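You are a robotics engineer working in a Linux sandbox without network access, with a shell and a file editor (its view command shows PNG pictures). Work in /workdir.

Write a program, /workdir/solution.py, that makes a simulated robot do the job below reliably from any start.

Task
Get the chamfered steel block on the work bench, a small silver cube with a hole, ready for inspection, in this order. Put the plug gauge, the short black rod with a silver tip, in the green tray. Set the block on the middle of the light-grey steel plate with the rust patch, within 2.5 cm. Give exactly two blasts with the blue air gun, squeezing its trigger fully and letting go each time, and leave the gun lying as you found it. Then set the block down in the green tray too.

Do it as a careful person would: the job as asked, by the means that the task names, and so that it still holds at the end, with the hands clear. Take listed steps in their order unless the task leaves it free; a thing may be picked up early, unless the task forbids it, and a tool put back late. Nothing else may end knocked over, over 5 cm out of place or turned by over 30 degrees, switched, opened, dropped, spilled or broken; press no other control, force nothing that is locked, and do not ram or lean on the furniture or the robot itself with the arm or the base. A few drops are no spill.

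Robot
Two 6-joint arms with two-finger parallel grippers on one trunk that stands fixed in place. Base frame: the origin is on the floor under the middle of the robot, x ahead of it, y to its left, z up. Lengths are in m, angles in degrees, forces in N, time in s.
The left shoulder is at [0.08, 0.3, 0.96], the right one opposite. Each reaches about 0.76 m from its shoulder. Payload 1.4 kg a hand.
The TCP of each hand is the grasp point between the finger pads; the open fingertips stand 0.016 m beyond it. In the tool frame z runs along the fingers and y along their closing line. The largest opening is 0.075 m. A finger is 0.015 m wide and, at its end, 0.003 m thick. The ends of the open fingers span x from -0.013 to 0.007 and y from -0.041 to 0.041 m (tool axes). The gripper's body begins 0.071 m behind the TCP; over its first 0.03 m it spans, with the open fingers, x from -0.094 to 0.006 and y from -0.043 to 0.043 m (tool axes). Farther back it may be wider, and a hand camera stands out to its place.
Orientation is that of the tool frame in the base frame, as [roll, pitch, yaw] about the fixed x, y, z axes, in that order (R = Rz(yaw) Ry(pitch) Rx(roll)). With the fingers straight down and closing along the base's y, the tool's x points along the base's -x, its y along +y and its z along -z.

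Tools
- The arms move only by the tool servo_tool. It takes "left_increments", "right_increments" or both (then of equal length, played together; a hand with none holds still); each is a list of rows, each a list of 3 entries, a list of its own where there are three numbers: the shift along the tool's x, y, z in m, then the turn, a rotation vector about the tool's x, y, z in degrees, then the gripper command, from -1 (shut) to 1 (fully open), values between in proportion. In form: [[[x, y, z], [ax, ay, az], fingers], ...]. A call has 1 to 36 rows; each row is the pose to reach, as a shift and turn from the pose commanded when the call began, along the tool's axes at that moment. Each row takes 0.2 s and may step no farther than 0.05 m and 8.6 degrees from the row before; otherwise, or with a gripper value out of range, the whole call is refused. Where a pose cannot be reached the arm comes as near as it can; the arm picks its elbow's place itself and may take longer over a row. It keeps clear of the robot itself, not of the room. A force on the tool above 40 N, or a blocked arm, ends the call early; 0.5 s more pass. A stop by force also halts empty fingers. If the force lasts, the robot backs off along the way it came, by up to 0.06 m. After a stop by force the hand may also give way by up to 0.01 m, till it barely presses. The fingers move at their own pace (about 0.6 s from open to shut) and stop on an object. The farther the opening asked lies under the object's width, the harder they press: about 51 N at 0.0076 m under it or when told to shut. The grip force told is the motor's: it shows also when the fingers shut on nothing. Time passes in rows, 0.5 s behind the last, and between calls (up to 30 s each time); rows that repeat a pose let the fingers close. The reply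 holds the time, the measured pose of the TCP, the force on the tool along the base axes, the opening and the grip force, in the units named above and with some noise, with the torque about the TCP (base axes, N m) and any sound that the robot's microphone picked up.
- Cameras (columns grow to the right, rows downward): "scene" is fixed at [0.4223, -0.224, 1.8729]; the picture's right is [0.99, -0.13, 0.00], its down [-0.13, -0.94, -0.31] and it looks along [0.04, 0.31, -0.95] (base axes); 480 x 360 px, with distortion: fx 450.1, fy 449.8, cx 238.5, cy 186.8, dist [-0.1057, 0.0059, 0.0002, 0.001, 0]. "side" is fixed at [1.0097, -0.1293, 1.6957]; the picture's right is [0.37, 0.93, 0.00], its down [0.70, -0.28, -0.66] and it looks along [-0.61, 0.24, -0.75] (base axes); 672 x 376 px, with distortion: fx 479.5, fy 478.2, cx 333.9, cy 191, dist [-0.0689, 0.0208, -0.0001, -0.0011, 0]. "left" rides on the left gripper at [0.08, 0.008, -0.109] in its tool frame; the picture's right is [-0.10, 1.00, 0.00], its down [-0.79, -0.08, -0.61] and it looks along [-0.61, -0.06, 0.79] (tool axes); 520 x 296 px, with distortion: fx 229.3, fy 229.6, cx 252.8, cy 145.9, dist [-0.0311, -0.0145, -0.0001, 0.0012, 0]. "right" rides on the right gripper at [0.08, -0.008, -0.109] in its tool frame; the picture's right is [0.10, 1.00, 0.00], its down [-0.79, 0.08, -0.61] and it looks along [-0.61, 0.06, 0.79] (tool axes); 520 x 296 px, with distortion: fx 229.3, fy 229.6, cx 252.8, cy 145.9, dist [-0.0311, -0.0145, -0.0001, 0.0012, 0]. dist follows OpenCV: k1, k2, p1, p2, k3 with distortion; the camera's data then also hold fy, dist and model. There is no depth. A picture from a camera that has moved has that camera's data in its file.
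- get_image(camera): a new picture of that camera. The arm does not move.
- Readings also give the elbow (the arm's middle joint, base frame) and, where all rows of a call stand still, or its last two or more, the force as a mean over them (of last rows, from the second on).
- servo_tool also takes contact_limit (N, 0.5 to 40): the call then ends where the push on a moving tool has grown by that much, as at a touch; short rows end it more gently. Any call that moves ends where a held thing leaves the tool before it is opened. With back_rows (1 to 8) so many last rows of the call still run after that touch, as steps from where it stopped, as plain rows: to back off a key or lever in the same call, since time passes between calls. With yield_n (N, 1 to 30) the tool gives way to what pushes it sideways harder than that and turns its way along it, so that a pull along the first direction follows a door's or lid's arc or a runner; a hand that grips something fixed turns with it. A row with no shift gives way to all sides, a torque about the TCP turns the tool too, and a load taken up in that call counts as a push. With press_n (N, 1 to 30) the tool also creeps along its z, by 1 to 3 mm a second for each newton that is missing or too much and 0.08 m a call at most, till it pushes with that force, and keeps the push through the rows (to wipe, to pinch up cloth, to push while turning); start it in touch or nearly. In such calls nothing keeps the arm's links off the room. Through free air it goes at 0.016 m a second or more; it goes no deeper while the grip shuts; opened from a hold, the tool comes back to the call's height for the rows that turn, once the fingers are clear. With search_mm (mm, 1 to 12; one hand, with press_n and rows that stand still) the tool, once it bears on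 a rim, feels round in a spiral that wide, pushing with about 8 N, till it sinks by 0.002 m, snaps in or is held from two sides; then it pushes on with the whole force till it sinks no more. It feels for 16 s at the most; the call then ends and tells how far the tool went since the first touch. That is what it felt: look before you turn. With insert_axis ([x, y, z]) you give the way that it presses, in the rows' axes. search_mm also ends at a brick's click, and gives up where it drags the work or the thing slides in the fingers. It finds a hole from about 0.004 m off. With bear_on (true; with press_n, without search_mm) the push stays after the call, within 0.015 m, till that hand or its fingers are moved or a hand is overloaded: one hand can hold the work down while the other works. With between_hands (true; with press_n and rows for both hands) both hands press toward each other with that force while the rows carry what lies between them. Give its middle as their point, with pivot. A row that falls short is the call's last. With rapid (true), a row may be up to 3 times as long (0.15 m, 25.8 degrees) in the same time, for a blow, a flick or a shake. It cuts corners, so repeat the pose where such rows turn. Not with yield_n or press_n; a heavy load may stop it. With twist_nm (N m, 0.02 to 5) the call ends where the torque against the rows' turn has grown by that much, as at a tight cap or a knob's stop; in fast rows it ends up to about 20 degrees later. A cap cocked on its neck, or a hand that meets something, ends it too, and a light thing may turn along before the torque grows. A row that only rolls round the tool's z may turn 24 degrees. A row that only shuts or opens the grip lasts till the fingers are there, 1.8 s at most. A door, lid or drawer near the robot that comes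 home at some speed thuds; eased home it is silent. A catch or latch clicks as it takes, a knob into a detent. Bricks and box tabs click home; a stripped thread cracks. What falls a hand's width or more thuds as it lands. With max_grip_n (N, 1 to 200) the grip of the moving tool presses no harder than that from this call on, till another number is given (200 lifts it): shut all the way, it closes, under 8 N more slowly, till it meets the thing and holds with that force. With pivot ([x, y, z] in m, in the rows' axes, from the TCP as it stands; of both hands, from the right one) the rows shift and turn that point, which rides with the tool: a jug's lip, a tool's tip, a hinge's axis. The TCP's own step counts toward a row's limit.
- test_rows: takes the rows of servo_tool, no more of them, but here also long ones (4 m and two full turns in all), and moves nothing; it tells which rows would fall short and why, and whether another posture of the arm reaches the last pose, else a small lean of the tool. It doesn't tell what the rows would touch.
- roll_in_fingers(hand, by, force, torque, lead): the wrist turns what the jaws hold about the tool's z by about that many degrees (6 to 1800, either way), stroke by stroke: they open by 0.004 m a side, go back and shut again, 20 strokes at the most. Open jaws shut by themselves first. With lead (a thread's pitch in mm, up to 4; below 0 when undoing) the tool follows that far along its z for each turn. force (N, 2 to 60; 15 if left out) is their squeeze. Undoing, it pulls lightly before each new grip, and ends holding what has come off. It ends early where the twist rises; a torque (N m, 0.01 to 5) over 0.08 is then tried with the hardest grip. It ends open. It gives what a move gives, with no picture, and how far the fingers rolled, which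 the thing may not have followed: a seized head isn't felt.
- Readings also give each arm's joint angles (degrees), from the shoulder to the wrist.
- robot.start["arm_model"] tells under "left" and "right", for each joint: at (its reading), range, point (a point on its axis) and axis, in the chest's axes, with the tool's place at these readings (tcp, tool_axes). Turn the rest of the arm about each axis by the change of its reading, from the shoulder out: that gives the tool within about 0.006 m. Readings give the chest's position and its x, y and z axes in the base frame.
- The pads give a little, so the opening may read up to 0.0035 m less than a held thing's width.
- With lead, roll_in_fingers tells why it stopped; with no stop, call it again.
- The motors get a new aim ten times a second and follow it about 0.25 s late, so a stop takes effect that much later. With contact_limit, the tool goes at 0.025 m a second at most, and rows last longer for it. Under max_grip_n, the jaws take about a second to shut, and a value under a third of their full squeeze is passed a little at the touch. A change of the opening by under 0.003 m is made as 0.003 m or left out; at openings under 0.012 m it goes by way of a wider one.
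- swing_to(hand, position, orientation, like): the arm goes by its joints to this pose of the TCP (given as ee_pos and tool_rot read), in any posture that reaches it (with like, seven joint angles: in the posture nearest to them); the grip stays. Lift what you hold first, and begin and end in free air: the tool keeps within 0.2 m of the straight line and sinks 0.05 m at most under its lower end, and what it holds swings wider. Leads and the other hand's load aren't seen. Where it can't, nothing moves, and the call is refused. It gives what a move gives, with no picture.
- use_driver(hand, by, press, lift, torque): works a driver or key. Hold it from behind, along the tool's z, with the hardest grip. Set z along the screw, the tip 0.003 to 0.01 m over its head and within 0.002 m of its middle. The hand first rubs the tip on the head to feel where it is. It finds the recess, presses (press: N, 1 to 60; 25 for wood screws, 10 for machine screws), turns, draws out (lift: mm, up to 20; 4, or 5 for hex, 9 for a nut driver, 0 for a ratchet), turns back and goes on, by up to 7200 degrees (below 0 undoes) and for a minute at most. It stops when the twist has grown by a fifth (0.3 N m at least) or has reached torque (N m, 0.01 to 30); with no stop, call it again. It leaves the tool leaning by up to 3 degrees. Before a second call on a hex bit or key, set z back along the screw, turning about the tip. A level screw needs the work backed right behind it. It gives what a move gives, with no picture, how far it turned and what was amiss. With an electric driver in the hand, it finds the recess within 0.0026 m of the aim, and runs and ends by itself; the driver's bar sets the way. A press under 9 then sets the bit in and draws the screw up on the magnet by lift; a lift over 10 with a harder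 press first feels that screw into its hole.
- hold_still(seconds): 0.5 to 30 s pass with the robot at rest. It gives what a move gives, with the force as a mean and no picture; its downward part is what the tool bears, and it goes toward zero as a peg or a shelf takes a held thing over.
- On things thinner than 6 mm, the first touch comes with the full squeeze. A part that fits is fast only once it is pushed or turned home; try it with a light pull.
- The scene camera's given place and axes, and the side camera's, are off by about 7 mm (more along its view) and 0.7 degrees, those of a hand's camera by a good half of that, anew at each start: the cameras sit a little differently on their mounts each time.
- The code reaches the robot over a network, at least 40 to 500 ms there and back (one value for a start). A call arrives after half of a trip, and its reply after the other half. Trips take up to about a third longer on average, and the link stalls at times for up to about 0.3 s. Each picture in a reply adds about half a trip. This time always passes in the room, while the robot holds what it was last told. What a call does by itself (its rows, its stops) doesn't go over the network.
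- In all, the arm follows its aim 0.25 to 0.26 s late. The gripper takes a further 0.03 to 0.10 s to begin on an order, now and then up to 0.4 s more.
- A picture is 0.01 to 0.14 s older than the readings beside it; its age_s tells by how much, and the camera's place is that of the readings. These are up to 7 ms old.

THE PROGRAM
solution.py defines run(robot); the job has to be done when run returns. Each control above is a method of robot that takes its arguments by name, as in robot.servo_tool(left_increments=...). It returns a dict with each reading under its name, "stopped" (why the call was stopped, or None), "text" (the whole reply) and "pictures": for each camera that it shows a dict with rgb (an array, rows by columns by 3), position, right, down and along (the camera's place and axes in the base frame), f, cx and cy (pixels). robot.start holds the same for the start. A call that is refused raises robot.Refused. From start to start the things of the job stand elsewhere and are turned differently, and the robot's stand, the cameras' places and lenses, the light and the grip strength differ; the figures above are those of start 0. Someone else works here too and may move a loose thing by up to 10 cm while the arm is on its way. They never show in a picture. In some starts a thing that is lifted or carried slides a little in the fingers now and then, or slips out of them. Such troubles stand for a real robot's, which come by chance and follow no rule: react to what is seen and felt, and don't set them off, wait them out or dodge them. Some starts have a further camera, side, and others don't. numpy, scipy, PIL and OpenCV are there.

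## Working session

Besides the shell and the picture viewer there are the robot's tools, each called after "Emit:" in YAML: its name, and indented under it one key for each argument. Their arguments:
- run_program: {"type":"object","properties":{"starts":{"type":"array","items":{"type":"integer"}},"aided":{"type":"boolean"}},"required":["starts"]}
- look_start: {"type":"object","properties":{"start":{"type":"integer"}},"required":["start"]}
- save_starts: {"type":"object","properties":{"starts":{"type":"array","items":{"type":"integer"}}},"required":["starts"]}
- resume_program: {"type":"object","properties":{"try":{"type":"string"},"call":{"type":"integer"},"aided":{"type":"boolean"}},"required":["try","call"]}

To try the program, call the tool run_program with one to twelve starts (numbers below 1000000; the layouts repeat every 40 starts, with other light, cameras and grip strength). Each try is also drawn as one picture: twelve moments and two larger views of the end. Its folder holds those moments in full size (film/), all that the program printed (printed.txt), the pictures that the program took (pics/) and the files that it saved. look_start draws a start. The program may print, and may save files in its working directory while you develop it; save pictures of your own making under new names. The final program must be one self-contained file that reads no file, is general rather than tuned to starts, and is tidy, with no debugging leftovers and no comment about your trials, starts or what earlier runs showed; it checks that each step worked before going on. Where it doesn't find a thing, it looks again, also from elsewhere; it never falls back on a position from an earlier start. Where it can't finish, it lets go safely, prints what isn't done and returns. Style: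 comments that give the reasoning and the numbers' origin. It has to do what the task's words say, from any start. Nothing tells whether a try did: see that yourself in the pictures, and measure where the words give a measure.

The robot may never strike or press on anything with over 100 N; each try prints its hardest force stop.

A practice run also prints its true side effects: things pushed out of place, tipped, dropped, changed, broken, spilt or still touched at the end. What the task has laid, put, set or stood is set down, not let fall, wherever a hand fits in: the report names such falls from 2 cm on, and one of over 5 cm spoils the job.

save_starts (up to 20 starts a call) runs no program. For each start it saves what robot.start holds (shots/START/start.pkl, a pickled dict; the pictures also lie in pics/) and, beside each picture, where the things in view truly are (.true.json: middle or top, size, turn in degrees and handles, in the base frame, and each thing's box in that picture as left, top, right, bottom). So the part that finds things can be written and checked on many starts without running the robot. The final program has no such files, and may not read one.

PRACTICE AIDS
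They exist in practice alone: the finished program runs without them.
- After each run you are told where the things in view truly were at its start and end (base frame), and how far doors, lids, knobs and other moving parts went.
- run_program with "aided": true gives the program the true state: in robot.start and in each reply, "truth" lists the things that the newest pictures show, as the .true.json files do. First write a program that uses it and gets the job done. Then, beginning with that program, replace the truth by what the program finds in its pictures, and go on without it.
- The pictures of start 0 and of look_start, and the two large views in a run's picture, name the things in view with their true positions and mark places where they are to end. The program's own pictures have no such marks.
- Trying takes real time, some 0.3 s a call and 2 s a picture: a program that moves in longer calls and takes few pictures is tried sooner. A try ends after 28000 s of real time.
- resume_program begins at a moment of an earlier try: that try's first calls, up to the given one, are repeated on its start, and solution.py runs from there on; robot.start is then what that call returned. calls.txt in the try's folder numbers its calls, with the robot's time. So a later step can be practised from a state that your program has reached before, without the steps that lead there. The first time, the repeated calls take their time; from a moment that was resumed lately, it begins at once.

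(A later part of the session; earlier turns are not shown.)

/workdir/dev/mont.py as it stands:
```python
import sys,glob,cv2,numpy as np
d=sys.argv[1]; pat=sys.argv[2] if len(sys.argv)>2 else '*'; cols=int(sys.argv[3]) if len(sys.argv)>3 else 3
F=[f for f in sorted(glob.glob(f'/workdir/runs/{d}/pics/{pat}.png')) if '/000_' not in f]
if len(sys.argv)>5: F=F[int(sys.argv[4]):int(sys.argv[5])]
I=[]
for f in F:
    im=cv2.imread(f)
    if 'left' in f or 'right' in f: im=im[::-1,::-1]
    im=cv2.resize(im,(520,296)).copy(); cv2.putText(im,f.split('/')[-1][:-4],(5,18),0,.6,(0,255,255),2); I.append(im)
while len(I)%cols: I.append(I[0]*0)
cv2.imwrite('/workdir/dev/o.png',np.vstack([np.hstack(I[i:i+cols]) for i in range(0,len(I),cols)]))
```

Emit:
run_program:
  starts: [1,2,3,5,6,7,8,9,10,11]

```text
start 1: the program ran to its end; ended at 232 s after 139 calls; force stops 0; side effects: none; picture: runs/012_start1/film.png
truly, at the start (base frame, m): plug gauge middle [0.51, 0.0, 0.925], turned 180.0 degrees; green tray middle [0.603, 0.192, 0.914], turned -10.0 degrees; chamfered steel block middle [0.673, -0.093, 0.918], turned 134.0 degrees; steel plate middle [0.51, 0.0, 0.908], turned -90.0 degrees; blue air gun trigger middle [0.536, -0.18, 0.91], turned to -0.0 degrees (shut 0.0, open 14.0); green tray top [0.603, 0.192, 0.902], turned -11.0 degrees; steel slug middle [0.471, 0.48, 0.908], turned 180.0 degrees; steel slug middle [0.49, 0.461, 0.908], turned 180.0 degrees; air blow gun middle [0.503, -0.195, 0.911], turned -4.0 degrees; scrap tin middle [0.49, 0.48, 0.93], turned -180.0 degrees; steel slug middle [0.49, 0.499, 0.908], turned -180.0 degrees; wire brush middle [0.58, 0.66, 0.92], turned -100.0 degrees; vice jaw middle [0.738, 0.36, 0.943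], slid to 0.0 (shut -0.03, open 0.052)
truly, at the end (base frame, m): plug gauge middle [0.538, 0.161, 0.912], turned 140.0 degrees; green tray middle [0.603, 0.192, 0.914], turned -10.0 degrees; chamfered steel block middle [0.609, 0.221, 0.922], turned 169.0 degrees; steel plate middle [0.51, 0.0, 0.908], turned -90.0 degrees; blue air gun trigger middle [0.544, -0.186, 0.91], turned to -0.0 degrees (shut 0.0, open 14.0); green tray top [0.603, 0.192, 0.902], turned -11.0 degrees; steel slug middle [0.471, 0.48, 0.908], turned 180.0 degrees; scrap tin middle [0.49, 0.48, 0.93], turned -180.0 degrees; steel slug middle [0.49, 0.461, 0.908], turned 180.0 degrees; steel slug middle [0.49, 0.499, 0.908], turned -180.0 degrees; air blow gun middle [0.509, -0.193, 0.911], turned -16.0 degrees; wire brush middle [0.58, 0.66, 0.92], turned -100.0 degrees; vice jaw middle [0.738, 0.36, 0.943], slid to 0.0 (shut -0.03, open 0.052)
truly, parts that move: blue air gun trigger turns from 0 (shut) to 14 (open) degrees: -0 at the start, -0 to 14 on the way, -0 at the end; vice jaw slides from -30 (shut) to 52 (open) mm: 0 at the start, 0 to 0 on the way, 0 at the end; vice crank turns from 0 (shut) to 360 (open) degrees: 0 at the start, 0 to 0 on the way, 0 at the end

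start 2: the program ran to its end; ended at 197 s after 136 calls; force stops 0; side effects: none; picture: runs/012_start2/film.png
truly, at the start (base frame, m): plug gauge middle [0.56, 0.0, 0.925], turned 180.0 degrees; green tray middle [0.647, 0.18, 0.914], turned 174.0 degrees; chamfered steel block middle [0.524, -0.105, 0.918], turned -21.0 degrees; steel plate middle [0.56, 0.0, 0.908], turned -90.0 degrees; blue air gun trigger middle [0.586, -0.18, 0.91], turned to -0.0 degrees (shut 0.0, open 14.0); green tray top [0.647, 0.18, 0.902], turned 172.0 degrees; steel slug middle [0.521, 0.48, 0.908], turned 180.0 degrees; air blow gun middle [0.553, -0.195, 0.911], turned -4.0 degrees; scrap tin middle [0.54, 0.48, 0.93], turned -180.0 degrees; steel slug middle [0.559, 0.48, 0.908], turned 180.0 degrees; steel slug middle [0.54, 0.499, 0.908], turned -180.0 degrees; vice jaw middle [0.788, 0.36, 0.943], slid to 0.0 (shut -0.03, open 0.052); wire brush middle [0.63, 0.66, 0.92], turned -100.0 degrees
truly, at the end (base frame, m): plug gauge middle [0.689, 0.14, 0.912], turned 146.0 degrees; green tray middle [0.647, 0.18, 0.914], turned 173.0 degrees; chamfered steel block middle [0.614, 0.205, 0.922], turned -10.0 degrees; steel plate middle [0.56, 0.0, 0.908], turned -90.0 degrees; blue air gun trigger middle [0.591, -0.187, 0.91], turned to -0.0 degrees (shut 0.0, open 14.0); green tray top [0.647, 0.18, 0.902], turned 172.0 degrees; steel slug middle [0.521, 0.48, 0.908], turned 180.0 degrees; scrap tin middle [0.54, 0.48, 0.93], turned -180.0 degrees; steel slug middle [0.54, 0.499, 0.908], turned -180.0 degrees; steel slug middle [0.559, 0.48, 0.908], turned 180.0 degrees; air blow gun middle [0.555, -0.194, 0.911], turned -17.0 degrees; wire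 brush middle [0.63, 0.66, 0.92], turned -100.0 degrees
truly, parts that move: blue air gun trigger turns from 0 (shut) to 14 (open) degrees: -0 at the start, -0 to 14 on the way, -0 at the end; vice jaw slides from -30 (shut) to 52 (open) mm: 0 at the start, 0 to 0 on the way, 0 at the end; vice crank turns from 0 (shut) to 360 (open) degrees: 0 at the start, 0 to 0 on the way, 0 at the end

start 3: the program ran to its end; ended at 289 s after 159 calls; force stops 0; side effects: none; picture: runs/012_start3/film.png
truly, at the start (base frame, m): plug gauge middle [0.51, -0.05, 0.925], turned 180.0 degrees; green tray middle [0.56, 0.125, 0.914], turned -180.0 degrees; chamfered steel block middle [0.664, -0.168, 0.918], turned -132.0 degrees; steel plate middle [0.51, -0.05, 0.908], turned -90.0 degrees; blue air gun trigger middle [0.536, -0.23, 0.91], turned to -0.0 degrees (shut 0.0, open 14.0); green tray top [0.56, 0.125, 0.902], turned 179.0 degrees; steel slug middle [0.471, 0.43, 0.908], turned 180.0 degrees; steel slug middle [0.49, 0.411, 0.908], turned 180.0 degrees; scrap tin middle [0.49, 0.43, 0.93], turned -180.0 degrees; steel slug middle [0.49, 0.449, 0.908], turned -180.0 degrees; steel slug middle [0.509, 0.43, 0.908], turned 180.0 degrees; air blow gun middle [0.503, -0.245, 0.911], turned -4.0 degrees; wire brush middle [0.58, 0.61, 0.92], turned -100.0 degrees; vice jaw middle [0.738, 0.31, 0.943], slid to 0.0 (shut -0.03, open 0.052)
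truly, at the end (base frame, m): plug gauge middle [0.595, 0.139, 0.912], turned 163.0 degrees; green tray middle [0.56, 0.125, 0.914], turned 180.0 degrees; chamfered steel block middle [0.702, -0.169, 0.918], turned -113.0 degrees; steel plate middle [0.51, -0.05, 0.908], turned -90.0 degrees; blue air gun trigger middle [0.536, -0.23, 0.91], turned to -0.0 degrees (shut 0.0, open 14.0); green tray top [0.56, 0.125, 0.902], turned 179.0 degrees; steel slug middle [0.471, 0.43, 0.908], turned 180.0 degrees; scrap tin middle [0.49, 0.43, 0.93], turned -180.0 degrees; steel slug middle [0.49, 0.411, 0.908], turned 180.0 degrees; steel slug middle [0.509, 0.43, 0.908], turned 180.0 degrees; air blow gun middle [0.503, -0.245, 0.911], turned -4.0 degrees; wire brush middle [0.58, 0.61, 0.92], turned -100.0 degrees; vice jaw middle [0.738, 0.31, 0.943], slid to 0.0 (shut -0.03, open 0.052)
truly, parts that move: blue air gun trigger turns from 0 (shut) to 14 (open) degrees: -0 at the start, -0 to -0 on the way, -0 at the end; vice jaw slides from -30 (shut) to 52 (open) mm: 0 at the start, 0 to 0 on the way, 0 at the end; vice crank turns from 0 (shut) to 360 (open) degrees: 0 at the start, 0 to 0 on the way, 0 at the end
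Looking again: the block isn't where it was
Looking again: the block isn't where it was
Looking again: the block isn't where it was
Looking again: the block isn't where it was
Looking again: the block isn't where it was
Looking again: the block isn't where it was
Looking again: the block isn't where it was
Not done: the block won't stay on the plate

start 5: the program ran to its end; ended at 72 s after 37 calls; force stops 0; side effects: none; picture: runs/012_start5/film.png
truly, at the start (base frame, m): plug gauge middle [0.56, -0.05, 0.925], turned 180.0 degrees; green tray middle [0.61, 0.125, 0.914], turned -180.0 degrees; chamfered steel block middle [0.676, -0.159, 0.918], turned 173.0 degrees; steel plate middle [0.56, -0.05, 0.908], turned -90.0 degrees; blue air gun trigger middle [0.586, -0.23, 0.91], turned to -0.0 degrees (shut 0.0, open 14.0); green tray top [0.61, 0.125, 0.902], turned 179.0 degrees; steel slug middle [0.521, 0.43, 0.908], turned 180.0 degrees; steel slug middle [0.54, 0.411, 0.908], turned 180.0 degrees; scrap tin middle [0.54, 0.43, 0.93], turned -180.0 degrees; steel slug middle [0.54, 0.449, 0.908], turned -180.0 degrees; steel slug middle [0.559, 0.43, 0.908], turned 180.0 degrees; air blow gun middle [0.553, -0.245, 0.911], turned -4.0 degrees; wire brush middle [0.63, 0.61, 0.92], turned -100.0 degrees; vice jaw middle [0.788, 0.31, 0.943], slid to 0.0 (shut -0.03, open 0.052)
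truly, at the end (base frame, m): plug gauge middle [0.599, 0.012, 0.908], turned 177.0 degrees; green tray middle [0.61, 0.125, 0.914], turned -180.0 degrees; chamfered steel block middle [0.676, -0.159, 0.918], turned 173.0 degrees; steel plate middle [0.56, -0.05, 0.908], turned -90.0 degrees; blue air gun trigger middle [0.586, -0.23, 0.91], turned to -0.0 degrees (shut 0.0, open 14.0); green tray top [0.61, 0.125, 0.902], turned 179.0 degrees; steel slug middle [0.521, 0.43, 0.908], turned 180.0 degrees; scrap tin middle [0.54, 0.43, 0.93], turned -180.0 degrees; steel slug middle [0.54, 0.411, 0.908], turned 180.0 degrees; steel slug middle [0.54, 0.449, 0.908], turned -180.0 degrees; steel slug middle [0.559, 0.43, 0.908], turned 180.0 degrees; air blow gun middle [0.553, -0.245, 0.911], turned -4.0 degrees; wire brush middle [0.63, 0.61, 0.92], turned -100.0 degrees
truly, parts that move: blue air gun trigger turns from 0 (shut) to 14 (open) degrees: -0 at the start, -0 to -0 on the way, -0 at the end; vice jaw slides from -30 (shut) to 52 (open) mm: 0 at the start, 0 to 0 on the way, 0 at the end
Looking again: stopped in row 3 (left hand): the held thing left the tool; the commanded pose is now the measured one
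Not done: no hand can take the plug gauge to the tray

start 6: the program ran to its end; ended at 194 s after 132 calls; force stops 0; side effects: none; picture: runs/012_start6/film.png
truly, at the start (base frame, m): plug gauge middle [0.51, -0.05, 0.925], turned 180.0 degrees; green tray middle [0.581, 0.146, 0.914], turned -14.0 degrees; chamfered steel block middle [0.661, -0.151, 0.918], turned -111.0 degrees; steel plate middle [0.51, -0.05, 0.908], turned -90.0 degrees; blue air gun trigger middle [0.536, -0.23, 0.91], turned to -0.0 degrees (shut 0.0, open 14.0); green tray top [0.581, 0.146, 0.902], turned -15.0 degrees; steel slug middle [0.471, 0.43, 0.908], turned 180.0 degrees; scrap tin middle [0.49, 0.43, 0.93], turned -180.0 degrees; steel slug middle [0.49, 0.449, 0.908], turned -180.0 degrees; air blow gun middle [0.503, -0.245, 0.911], turned -4.0 degrees; steel slug middle [0.509, 0.43, 0.908], turned 180.0 degrees; wire brush middle [0.58, 0.61, 0.92], turned -100.0 degrees; vice jaw middle [0.738, 0.31, 0.943], slid to 0.0 (shut -0.03, open 0.052)
truly, at the end (base frame, m): plug gauge middle [0.537, 0.132, 0.912], turned 160.0 degrees; green tray middle [0.581, 0.146, 0.914], turned -14.0 degrees; chamfered steel block middle [0.632, 0.161, 0.922], turned -13.0 degrees; steel plate middle [0.51, -0.05, 0.908], turned -90.0 degrees; blue air gun trigger middle [0.542, -0.235, 0.91], turned to -0.0 degrees (shut 0.0, open 14.0); green tray top [0.581, 0.146, 0.902], turned -15.0 degrees; steel slug middle [0.471, 0.43, 0.908], turned 180.0 degrees; scrap tin middle [0.49, 0.43, 0.93], turned -180.0 degrees; steel slug middle [0.49, 0.449, 0.908], turned -180.0 degrees; steel slug middle [0.509, 0.43, 0.908], turned 180.0 degrees; air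 blow gun middle [0.507, -0.241, 0.911], turned -20.0 degrees; wire brush middle [0.58, 0.61, 0.92], turned -100.0 degrees; vice jaw middle [0.738, 0.31, 0.943], slid to 0.0 (shut -0.03, open 0.052)
truly, parts that move: blue air gun trigger turns from 0 (shut) to 14 (open) degrees: -0 at the start, -0 to 14 on the way, -0 at the end; vice jaw slides from -30 (shut) to 52 (open) mm: 0 at the start, 0 to 0 on the way, 0 at the end; vice crank turns from 0 (shut) to 360 (open) degrees: 0 at the start, 0 to 0 on the way, 0 at the end

start 7: the program ran to its end; ended at 223 s after 141 calls; force stops 0; side effects: none; picture: runs/012_start7/film.png
truly, at the start (base frame, m): plug gauge middle [0.51, -0.05, 0.925], turned 180.0 degrees; green tray middle [0.573, 0.156, 0.914], turned -24.0 degrees; chamfered steel block middle [0.682, -0.147, 0.918], turned 116.0 degrees; steel plate middle [0.51, -0.05, 0.908], turned -90.0 degrees; blue air gun trigger middle [0.536, -0.23, 0.91], turned to -0.0 degrees (shut 0.0, open 14.0); green tray top [0.573, 0.156, 0.902], turned -25.0 degrees; steel slug middle [0.471, 0.43, 0.908], turned 180.0 degrees; steel slug middle [0.49, 0.411, 0.908], turned 180.0 degrees; scrap tin middle [0.49, 0.43, 0.93], turned -180.0 degrees; steel slug middle [0.49, 0.449, 0.908], turned -180.0 degrees; air blow gun middle [0.503, -0.245, 0.911], turned -4.0 degrees; steel slug middle [0.509, 0.43, 0.908], turned 180.0 degrees; wire brush middle [0.58, 0.61, 0.92], turned -100.0 degrees; vice jaw middle [0.738, 0.31, 0.943], slid to 0.0 (shut -0.03, open 0.052)
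truly, at the end (base frame, m): plug gauge middle [0.507, 0.144, 0.912], turned 151.0 degrees; green tray middle [0.573, 0.156, 0.914], turned -24.0 degrees; chamfered steel block middle [0.628, 0.157, 0.922], turned 165.0 degrees; steel plate middle [0.51, -0.05, 0.908], turned -90.0 degrees; blue air gun trigger middle [0.537, -0.236, 0.91], turned to -0.0 degrees (shut 0.0, open 14.0); green tray top [0.573, 0.156, 0.902], turned -25.0 degrees; steel slug middle [0.471, 0.43, 0.908], turned 180.0 degrees; scrap tin middle [0.49, 0.43, 0.93], turned -180.0 degrees; steel slug middle [0.49, 0.411, 0.908], turned 180.0 degrees; steel slug middle [0.49, 0.449, 0.908], turned -180.0 degrees; steel slug middle [0.509, 0.43, 0.908], turned 180.0 degrees; air blow gun middle [0.502, -0.244, 0.911], turned -16.0 degrees; wire brush middle [0.58, 0.61, 0.92], turned -100.0 degrees; vice jaw middle [0.738, 0.31, 0.943], slid to 0.0 (shut -0.03, open 0.052)
truly, parts that move: blue air gun trigger turns from 0 (shut) to 14 (open) degrees: -0 at the start, -0 to 14 on the way, -0 at the end; vice jaw slides from -30 (shut) to 52 (open) mm: 0 at the start, 0 to 0 on the way, 0 at the end; vice crank turns from 0 (shut) to 360 (open) degrees: 0 at the start, 0 to 0 on the way, 0 at the end

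start 8: the program ran to its end; ended at 230 s after 164 calls; force stops 0; side effects: none; picture: runs/012_start8/film.png
truly, at the start (base frame, m): plug gauge middle [0.56, 0.0, 0.925], turned 180.0 degrees; green tray middle [0.596, 0.174, 0.914], turned -177.0 degrees; chamfered steel block middle [0.71, -0.092, 0.918], turned 15.0 degrees; steel plate middle [0.56, 0.0, 0.908], turned -90.0 degrees; blue air gun trigger middle [0.586, -0.18, 0.91], turned to -0.0 degrees (shut 0.0, open 14.0); green tray top [0.596, 0.174, 0.902], turned -178.0 degrees; air blow gun middle [0.553, -0.195, 0.911], turned -4.0 degrees; steel slug middle [0.521, 0.48, 0.908], turned 180.0 degrees; steel slug middle [0.54, 0.461, 0.908], turned 180.0 degrees; scrap tin middle [0.54, 0.48, 0.93], turned -180.0 degrees; steel slug middle [0.54, 0.499, 0.908], turned -180.0 degrees; steel slug middle [0.559, 0.48, 0.908], turned 180.0 degrees
truly, at the end (base frame, m): plug gauge middle [0.645, 0.135, 0.912], turned 164.0 degrees; green tray middle [0.596, 0.174, 0.914], turned -177.0 degrees; chamfered steel block middle [0.545, 0.132, 0.922], turned 71.0 degrees; steel plate middle [0.56, 0.0, 0.908], turned -90.0 degrees; blue air gun trigger middle [0.591, -0.186, 0.91], turned to -0.0 degrees (shut 0.0, open 14.0); green tray top [0.596, 0.174, 0.902], turned -178.0 degrees; steel slug middle [0.521, 0.48, 0.908], turned 180.0 degrees; scrap tin middle [0.54, 0.48, 0.93], turned -180.0 degrees; steel slug middle [0.54, 0.461, 0.908], turned 180.0 degrees; steel slug middle [0.54, 0.499, 0.908], turned -180.0 degrees; steel slug middle [0.559, 0.48, 0.908], turned 180.0 degrees; air blow gun middle [0.556, -0.193, 0.911], turned -16.0 degrees; wire brush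 middle [0.63, 0.66, 0.92], turned -100.0 degrees
truly, parts that move: blue air gun trigger turns from 0 (shut) to 14 (open) degrees: -0 at the start, -0 to 14 on the way, -0 at the end; vice jaw slides from -30 (shut) to 52 (open) mm: 0 at the start, 0 to 0 on the way, 0 at the end; vice crank turns from 0 (shut) to 360 (open) degrees: 0 at the start, 0 to 0 on the way, 0 at the end
Looking again: the block isn't where it was
Looking again: stopped in row 1 (left hand): the held thing left the tool; the commanded pose is now the measured one

start 9: the program ran to its end; ended at 211 s after 141 calls; force stops 0; side effects: none; picture: runs/012_start9/film.png
truly, at the start (base frame, m): plug gauge middle [0.51, 0.0, 0.925], turned 180.0 degrees; green tray middle [0.601, 0.185, 0.914], turned -1.0 degrees; chamfered steel block middle [0.52, -0.102, 0.918], turned -102.0 degrees; steel plate middle [0.51, 0.0, 0.908], turned -90.0 degrees; blue air gun trigger middle [0.536, -0.18, 0.91], turned to -0.0 degrees (shut 0.0, open 14.0); green tray top [0.601, 0.185, 0.902], turned -2.0 degrees; scrap tin middle [0.49, 0.48, 0.93], turned -180.0 degrees; air blow gun middle [0.503, -0.195, 0.911], turned -4.0 degrees; wire brush middle [0.58, 0.66, 0.92], turned -100.0 degrees; vice jaw middle [0.738, 0.36, 0.943], slid to 0.0 (shut -0.03, open 0.052)
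truly, at the end (base frame, m): plug gauge middle [0.638, 0.195, 0.912], turned 171.0 degrees; green tray middle [0.601, 0.185, 0.914], turned -1.0 degrees; chamfered steel block middle [0.543, 0.209, 0.922], turned -98.0 degrees; steel plate middle [0.51, 0.0, 0.908], turned -90.0 degrees; blue air gun trigger middle [0.546, -0.184, 0.91], turned to -0.0 degrees (shut 0.0, open 14.0); green tray top [0.601, 0.185, 0.902], turned -2.0 degrees; scrap tin middle [0.49, 0.48, 0.93], turned -180.0 degrees; air blow gun middle [0.51, -0.191, 0.911], turned -17.0 degrees; wire brush middle [0.58, 0.66, 0.92], turned -100.0 degrees; vice jaw middle [0.738, 0.36, 0.943], slid to 0.0 (shut -0.03, open 0.052)
truly, parts that move: blue air gun trigger turns from 0 (shut) to 14 (open) degrees: -0 at the start, -0 to 14 on the way, -0 at the end; vice jaw slides from -30 (shut) to 52 (open) mm: 0 at the start, 0 to 0 on the way, 0 at the end; vice crank turns from 0 (shut) to 360 (open) degrees: 0 at the start, 0 to 0 on the way, 0 at the end
Looking again: the plug gauge isn't where it was

start 10: the program ran to its end; ended at 233 s after 159 calls; force stops 0; side effects: none; picture: runs/012_start10/film.png
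truly, at the start (base frame, m): plug gauge middle [0.61, 0.0, 0.925], turned 180.0 degrees; green tray middle [0.64, 0.204, 0.914], turned -11.0 degrees; chamfered steel block middle [0.807, -0.112, 0.918], turned -129.0 degrees; steel plate middle [0.61, 0.0, 0.908], turned -90.0 degrees; blue air gun trigger middle [0.636, -0.18, 0.91], turned to -0.0 degrees (shut 0.0, open 14.0); green tray top [0.64, 0.204, 0.902], turned -12.0 degrees; scrap tin middle [0.59, 0.48, 0.93], turned -180.0 degrees; air blow gun middle [0.603, -0.195, 0.911], turned -4.0 degrees; wire brush middle [0.68, 0.66, 0.92], turned -100.0 degrees
truly, at the end (base frame, m): plug gauge middle [0.694, 0.157, 0.912], turned 159.0 degrees; green tray middle [0.64, 0.204, 0.914], turned -11.0 degrees; chamfered steel block middle [0.718, -0.13, 0.918], turned -129.0 degrees; steel plate middle [0.61, 0.0, 0.908], turned -90.0 degrees; blue air gun trigger middle [0.636, -0.18, 0.91], turned to -0.0 degrees (shut 0.0, open 14.0); green tray top [0.64, 0.204, 0.902], turned -12.0 degrees; scrap tin middle [0.59, 0.48, 0.93], turned -180.0 degrees; air blow gun middle [0.603, -0.195, 0.911], turned -4.0 degrees; wire brush middle [0.68, 0.66, 0.92], turned -100.0 degrees
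truly, parts that move: blue air gun trigger turns from 0 (shut) to 14 (open) degrees: -0 at the start, -0 to -0 on the way, -0 at the end; vice jaw slides from -30 (shut) to 52 (open) mm: 0 at the start, 0 to 0 on the way, 0 at the end; vice crank turns from 0 (shut) to 360 (open) degrees: 0 at the start, 0 to 0 on the way, 0 at the end
Looking again: the block isn't where it was
Looking again: the block isn't where it was
Looking again: the block isn't where it was
Looking again: the block isn't where it was
Looking again: the block isn't where it was
Looking again: the block isn't where it was
Not done: the block won't stay on the plate

start 11: the program ran to its end; ended at 239 s after 150 calls; force stops 0; side effects: none; picture: runs/012_start11/film.png
truly, at the start (base frame, m): plug gauge middle [0.56, 0.0, 0.925], turned 180.0 degrees; green tray middle [0.61, 0.175, 0.914], turned -180.0 degrees; chamfered steel block middle [0.552, -0.113, 0.918], turned -13.0 degrees; steel plate middle [0.56, 0.0, 0.908], turned -90.0 degrees; blue air gun trigger middle [0.586, -0.18, 0.91], turned to -0.0 degrees (shut 0.0, open 14.0); green tray top [0.61, 0.175, 0.902], turned 179.0 degrees; air blow gun middle [0.553, -0.195, 0.911], turned -4.0 degrees; scrap tin middle [0.54, 0.48, 0.93], turned -180.0 degrees; steel slug middle [0.559, 0.48, 0.908], turned 180.0 degrees; steel slug middle [0.54, 0.499, 0.908], turned -180.0 degrees; vice jaw middle [0.788, 0.36, 0.943], slid to 0.0 (shut -0.03, open 0.052); wire brush middle [0.63, 0.66, 0.92], turned -100.0 degrees
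truly, at the end (base frame, m): plug gauge middle [0.643, 0.189, 0.912], turned 170.0 degrees; green tray middle [0.61, 0.175, 0.914], turned -180.0 degrees; chamfered steel block middle [0.557, 0.138, 0.922], turned -27.0 degrees; steel plate middle [0.56, 0.0, 0.908], turned -90.0 degrees; blue air gun trigger middle [0.587, -0.188, 0.91], turned to -0.0 degrees (shut 0.0, open 14.0); green tray top [0.61, 0.175, 0.902], turned 179.0 degrees; scrap tin middle [0.54, 0.48, 0.93], turned -180.0 degrees; steel slug middle [0.54, 0.499, 0.908], turned -180.0 degrees; steel slug middle [0.559, 0.48, 0.908], turned 180.0 degrees; air blow gun middle [0.551, -0.193, 0.911], turned -20.0 degrees; wire brush middle [0.63, 0.66, 0.92], turned -100.0 degrees
truly, parts that move: blue air gun trigger turns from 0 (shut) to 14 (open) degrees: -0 at the start, -0 to 14 on the way, -0 at the end; vice jaw slides from -30 (shut) to 52 (open) mm: 0 at the start, 0 to 0 on the way, 0 at the end; vice crank turns from 0 (shut) to 360 (open) degrees: 0 at the start, 0 to 0 on the way, 0 at the end
Looking again: stopped in row 3 (left hand): the held thing left the tool; the commanded pose is now the measured one
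```

```bash
cd /workdir/dev; python3 rep.py 12
```

```text
012_start10 [b>t l c0.7 t48] [p>t l c2.1 t48] 0.60 0.63 op14.8 dz-0.1 [NONE] [DRAG right tilt 80 xz [-0.16  0.93 -0.34] way [-50.   1.  -0.]] 0.59 0.47 dz-1.3 [NONE] [DRAG right tilt 70 xz [ 0.26 -0.91 -0.32] way [-48. -13.  -0.]] 0.70 0.71 dz-3.6 [b>p r c4.9 t58] 0.34 [b>p r c5.1 t58] 0.35 [b>p r c5.1 t58] 0.36 [b>p r c5.0 t58] 0.35 [b>p r c5.1 t58] 0.34 [b>p r c5.2 t58] 0.32 gunyaw ['355'] ['354']
012_start6 [b>t l c0.2 t40] [p>t l c0.3 t40] 0.74 0.75 op15.2 dz-2.7 [b>p r c1.0 t48] 0.66 0.49 op41.8 dz0.8 [GUN right tilt 30 head 23] 0.70 0.69 <click> op38.4 <click> op38.4 [b>t l c0.3 t40] 0.73 0.61 op41.8 dz-1.9 gunyaw ['355'] ['338']
012_start2 [b>t l c0.1 t35] [p>t l c1.2 t48] 0.72 LOOKFAIL 0.55 op17.0 dz-0.9 [b>p r c0.3 t40] 0.71 0.71 op41.8 dz0.7 [GUN right tilt 35 head 23] 0.69 0.64 <click> op38.1 <click> op37.3 [b>t l c0.2 t35] 0.77 0.72 op41.9 dz-0.2 gunyaw ['354'] ['341']
012_start7 [b>t l c0.1 t35] [p>t l c0.7 t40] 0.72 0.74 op15.1 dz-2.8 [b>p r c1.6 t44] 0.61 0.53 op41.8 dz-2.5 [GUN right tilt 30 head 23] 0.73 0.71 <click> op37.5 <click> op36.4 [b>t l c0.2 t40] 0.65 LOOKFAIL 0.48 op41.8 dz-2.3 gunyaw ['356'] ['343']
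012_start9 [b>t l c0.0 t30] [p>t l c0.0 t35] 0.27 [b>t l c0.0 t30] [p>t l c0.7 t35] 0.68 0.71 op16.7 dz-1.6 [b>p r c0.1 t35] 0.71 0.66 op41.8 dz1.5 [GUN right tilt 30 head 23] 0.73 0.72 <click> op40.2 <click> op39.2 [b>t l c0.0 t30] 0.79 0.72 op41.8 dz0.8 gunyaw ['354'] ['340']
012_start3 [b>t l c0.0 t35] [p>t l c0.1 t35] 0.78 0.76 op16.9 dz-2.5 [b>p r c0.9 t44] 0.20 [NONE] [DRAG right tilt 62 xz [-0.38  0.88 -0.3 ] way [-36. -34.  -0.]] 0.67 0.66 dz-4.0 [b>p r c1.4 t52] 0.54 0.39 [b>p r c1.4 t52] 0.42 [b>p r c1.4 t52] 0.56 0.37 [b>p r c1.4 t52] 0.56 0.38 [b>p r c1.4 t52] 0.47 0.42 [b>p r c1.4 t52] 0.48 0.33 gunyaw ['-1'] ['-1']
012_start11 [b>t l c0.2 t40] [p>t l c0.2 t40] 0.77 0.75 op14.8 [b>t l c0.2 t40] [p>t l c0.2 t35] 0.83 0.77 op17.0 dz-2.4 [b>p r c0.3 t40] 0.65 0.57 op41.8 dz4.2 [GUN right tilt 30 head 23] 0.74 0.72 <click> op39.2 <click> op38.9 [b>t l c0.2 t40] 0.66 0.54 op42.2 dz1.2 gunyaw ['355'] ['338']
012_start1 [b>t l c0.0 t35] [p>t l c1.0 t35] 0.72 0.76 op16.9 dz-2.9 [b>p r c4.2 t48] 0.63 0.53 op41.9 dz-2.6 [GUN right tilt 30 head 23] 0.75 0.71 <click> op39.5 <click> op39.3 [b>t l c0.0 t35] 0.80 0.65 op42.1 dz-1.4 gunyaw ['353'] ['342']
012_start5 [b>t l c0.4 t44] [p>t l c0.5 t44] 0.77 0.77 op16.8 [b>t l c0.4 t44] [NONE] gunyaw ['358'] ['358']
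012_start8 [b>t l c0.2 t40] [p>t l c0.2 t40] 0.76 0.75 op14.8 dz-1.5 [b>p r c2.6 t55] 0.08 [b>p r c6.2 t58] 0.49 0.47 op41.9 dz-2.4 [GUN right tilt 35 head 23] 0.70 0.67 <click> op38.5 <click> op37.0 [b>t l c0.2 t40] 0.66 0.48 op41.9 [b>t l c0.2 t40] 0.65 0.53 op41.9 dz-2.0 gunyaw ['358'] ['342']
```

```bash
cd /workdir; for s in 5 11 8; do echo == $s; grep -B5 -A6 'left the tool' runs/012_start$s/log.txt | cut -c1-200 | head -14; done; grep -h fit runs/012*/log.txt | awk '{print}' | cut -c1-90 | sort | awk 'NR%2==0' | head -50; cd dev; python3 mont.py 012_start3 '*right*' 3 2 11
```

```text
== 5
  move l t57.3 at [535.6 -40.9 944.4] tilt 41.4 lead [ 4. -1.  5.] op 16.8  err [ -7.2   5.2 -18.8] 3.2
  move l t58.5 at [542.9 -46.7 958.4] tilt 43.8 lead [ 4. -1.  9.] op 16.8  err [ 0.1 -0.6 -4.7] 0.3
  move l t59.4 at [542.9 -45.9 968.4] tilt 44.1 lead [ 4. -1.  4.] op 16.8  err [0.1 0.2 5.2] 0.2
  move l t60.2 at [542.4 -45.  955.9] tilt 43.4 lead [ 4. -2. 11.] op 16.8  err [-0.4  1.1 -7.2] 0.8
  move l t61.5 at [561.6 -16.6 955.3] tilt 43.4 lead [ 4. -1. 19.] op 16.8  err [-0.4 -1.4 -7.8] 0.7
  move l t63.2 at [583.6  14.2 972.7] tilt 45.3 lead [0. 0. 0.] op 0.0 stopped in row 3 (left hand): the held thing left the tool; the commanded pose is now the measured one err [ 2.3 -1.4  9.6] 1.4
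 fingers 0.075 l t65.5 at [583.6  14.5 972.4] tilt 45.2 lead [ 0. -0.  0.] op 74.8  0.1 
  move l t66.9 at [ 561.2   21.5 1016. ] tilt 45.2 lead [-5. -0.  5.] op 74.8  err [ 5.1 -0.1 -4.6] 0.3
  move l t67.7 at [ 553.1   23.6 1020. ] tilt 44.8 lead [-2. -2.  5.] op 74.8  err [-3.   2.  -0.6] 0.4
  move l t71.5 at [ 339.7  397.2 1055.6] tilt 15.6 lead [ 0.  4. -0.] op 74.8  err [-2.2 -5.6  5.6] 0.9
SURVEY plate [558. -48. 900.] 1 s0.87 | tray [607. 130. 900.] 1 s0.76 | air gun [ 556. -241.  900.] 358 s0.78 | block [ 677. -154.  900.] 83 s0.83 | plug gauge [596.  14. 900.] -0 s0.90
PLAN block tray left cost 0.4 tilt 44 grasp [-3.  2. 26.] spot [-60. -30.   4.] swing 12
== 11
 look True 128 [-1.6 -2.2  0.7] [-3.  3.  0.]
 fit plug gauge [0. 0. 0.] 0 s0.75 decoy [0.39, 0.44, 0.23]
  move l t52.3 at [539.4   4.6 943.7] tilt 40.4 lead [ 3. -1. -4.] op 75.1  err [-0.1  0.3  0.7] 0.4
  move l t53.5 at [547.7   3.8 934.7] tilt 39.9 lead [ 2. -0. -5.] op 75.1  err [ 0.6 -0.5  0.9] 0.3
 fingers 0 l t56.0 at [549.2   2.5 935.2] tilt 40.0 lead [ 1.  1. -5.] op 14.8  58.9 
  move l t58.0 at [549.6   1.7 966.2] tilt 40.4 lead [0. 0. 0.] op 0.0 stopped in row 3 (left hand): the held thing left the tool; the commanded pose is now the measured one err [ 0.4 -0.8  3. ] 0.5
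 fingers 0.075 l t60.6 at [549.6   1.6 965.5] tilt 40.4 lead [0. 0. 1.] op 75.1  0.1 
  move l t62.1 at [ 526.6    2.8 1005.2] tilt 39.5 lead [-3. -0. 12.] op 75.1  err [  2.9   0.6 -10.8] 0.9
  move l t63.1 at [ 523.4    3.3 1021.2] tilt 40.5 lead [-3. -2.  6.] op 75.1  err [-0.2  1.1  5.2] 0.4
  move l t67.0 at [ 339.6  401.7 1055.9] tilt 16.0 lead [-0. -0.  0.] op 75.1  err [-2.4 -1.   5.9] 1.1
SURVEY plate [566.   5. 900.] -0 s0.90 | tray [617. 176. 900.] 0 s0.67 | air gun [ 554. -188.  900.] 354 s0.78 | block [ 554. -108.  900.] 77 s0.88 | plug gauge [560.   0. 916.] -1 s0.96
PLAN block tray left cost 0.2 tilt 40 grasp [-3.  2. 26.] spot [-60. -30.   4.] swing 13
== 8
 fingers 0 l t176.9 at [558.7  -1.5 941.9] tilt 40.0 lead [ 2. -1. -3.] op 41.9  59.5 
  move l t178.2 at [549.1   4.3 945. ] tilt 35.7 lead [11. -6. 22.] op 41.9  err [ -9.6   5.8 -24.9] 4.3
  move l t179.3 at [555.3   0.4 955.7] tilt 37.5 lead [14. -8. 37.] op 41.9  err [ -3.4   2.  -14.2] 2.5
  move l t180.3 at [560.3  -2.8 963.6] tilt 39.2 lead [12. -7. 43.] op 41.9  err [ 1.6 -1.2 -6.3] 0.8
  move l t181.1 at [563.7  -4.2 973.3] tilt 41.2 lead [ 7. -4. 39.] op 42.6  err [ 5.  -2.6  3.4] 1.2
  move l t181.9 at [567.8  -7.6 997.7] tilt 45.2 lead [0. 0. 0.] op 0.0 stopped in row 1 (left hand): the held thing left the tool; the commanded pose is now the measured one err [ 15.7 -43.1  27.8] 6
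 fingers 0.075 l t184.1 at [568.   -7.2 997.7] tilt 45.2 lead [-0. -0.  0.] op 74.9  0.2 
  move l t185.5 at [ 545.9    5.3 1032.1] tilt 43.9 lead [-3.  1. 14.] op 74.9  err [  2.6  -1.6 -13.8] 1.3
  move l t186.4 at [ 542.7    7.  1048.6] tilt 45.2 lead [-2.  1. 11.] op 74.9  err [-0.6  0.1  2.6] 0.2
  move l t190.2 at [ 339.6  402.6 1059.9] tilt 16.0 lead [0. 1. 1.] op 74.9  err [-2.4 -0.1  9.9] 1.3
SURVEY plate [560.  -7. 900.] 0 s0.88 | tray [596. 163. 900.] 3 s0.66 | air gun [ 553. -196.  900.] 342 s0.72 | block [564.  -5. 916.] 57 s0.77 | plug gauge [642. 127. 904.] -15 s0.93
PLAN block tray left cost 0.2 tilt 40 grasp [-3.  2. 26.] spot [-60. -30.   4.] swing 13
 fit air gun [ 1. -1.  0.] 2 s0.74 decoy [0.23, 0.15, 0.1]
 fit air gun [ 3. -1.  0.] 2 s0.69 decoy [0.24, 0.14, 0.12]
 fit air gun [ 4. -2.  0.] 4 s0.71 decoy [0.24, 0.14, 0.1]
 fit air gun [ 6. -2.  0.] 4 s0.72 decoy [0.23, 0.12, 0.09]
 fit air gun [-1. -1.  0.] 2 s0.70 decoy [0.23, 0.15, 0.12]
 fit air gun [1. 2. 0.] -2 s0.67 decoy [0.22, 0.14, 0.09]
 fit air gun [3. 0. 0.] 2 s0.72 decoy [0.23, 0.14, 0.1]
 fit block [ 0. -1.  0.] 0 s0.71 decoy [0.27, 0.27, 0.21]
 fit block [ 0. -5.  0.] -4 s0.57 decoy [0.22, 0.26, 0.19]
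 fit block [ 1. -1.  0.] 0 s0.71 decoy [0.32, 0.22, 0.26]
 fit block [ 1. -3.  0.] -4 s0.65 decoy [0.19, 0.21, 0.22]
 fit block [-1.  1.  0.] 0 s0.65 decoy [0.16, 0.32, 0.15]
 fit block [-1.  2.  0.] 2 s0.66 decoy [0.15, 0.26, 0.17]
 fit block [-1. -3.  0.] 0 s0.71 decoy [0.21, 0.11, 0.28]
 fit block [-2.  2.  0.] 2 s0.65 decoy [0.12, 0.31, 0.12]
 fit block [-3.  0.  0.] 2 s0.66 decoy [0.21, 0.16, 0.3]
 fit block [-3.  2.  0.] 0 s0.61 decoy [0.12, 0.25, 0.23]
 fit block [-3.  3.  0.] 4 s0.54 decoy [0.13, 0.31, 0.18]
 fit block [-4.  2.  0.] 4 s0.53 decoy [0.1, 0.26, 0.19]
 fit block [-5.  1.  0.] 8 s0.59 decoy [0.17, 0.15, 0.22]
 fit block [-6.  0.  0.] 4 s0.33 decoy [0.21, 0.13, 0.27]
 fit block [-6.  0.  0.] 4 s0.56 decoy [0.26, 0.15, 0.19]
 fit block [-6.  8.  0.] -6 s0.20 decoy [0.32, 0.17, 0.19]
 fit block [-7.  2.  0.] 0 s0.48 decoy [0.1, 0.27, 0.28]
 fit block [-8.  0.  0.] 4 s0.47 decoy [0.2, 0.17, 0.18]
 fit block [-8.  3.  0.] 8 s0.47 decoy [0.29, 0.18, 0.16]
 fit block [-9.  0.  0.] 4 s0.42 decoy [0.25, 0.18, 0.15]
 fit block [0. 0. 0.] 0 s0.77 decoy [0.1, 0.22, 0.2]
 fit block [0. 1. 0.] 0 s0.73 decoy [0.16, 0.23, 0.16]
 fit block [1. 0. 0.] 0 s0.72 decoy [0.16, 0.25, 0.12]
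 fit block [2. 1. 0.] 8 s0.37 decoy [0.29, 0.16, 0.26]
 fit block [5. 2. 0.] -2 s0.47 decoy [0.29, 0.16, 0.14]
 fit block [6. 5. 0.] -2 s0.34 decoy [0.08, 0.2, 0.13]
 fit block [7. 6. 0.] 2 s0.36 decoy [0.19, 0.19, 0.06]
 fit plug gauge [ -9. -12.   0.] 4 s0.27 decoy [0.19, 0.28, 0.23]
 fit plug gauge [ 1. -1.  0.] 0 s0.74 decoy [0.44, 0.19, 0.29]
 fit plug gauge [-2.  1.  0.] 0 s0.77 decoy [0.32, 0.29, 0.22]
 fit plug gauge [0. 0. 0.] 0 s0.75 decoy [0.39, 0.44, 0.23]
 fit plug gauge [0. 0. 0.] 0 s0.77 decoy [0.37, 0.39, 0.29]
 fit plug gauge [1. 0. 0.] 2 s0.75 decoy [0.45, 0.44, 0.26]
 fit plug gauge [1. 1. 0.] 0 s0.72 decoy [0.3, 0.29, 0.27]
 fit plug gauge [2. 0. 0.] -2 s0.77 decoy [0.36, 0.47, 0.22]
 fit plug gauge [2. 0. 0.] 0 s0.78 decoy [0.35, 0.37, 0.31]
 fit plug gauge [3. 0. 0.] -2 s0.76 decoy [0.39, 0.19, 0.3]
 fit plug gauge [4. 0. 0.] 0 s0.72 decoy [0.36, 0.15, 0.34]
 fit plug gauge [7. 5. 0.] 0 s0.55 decoy [0.28, 0.3, 0.17]
```

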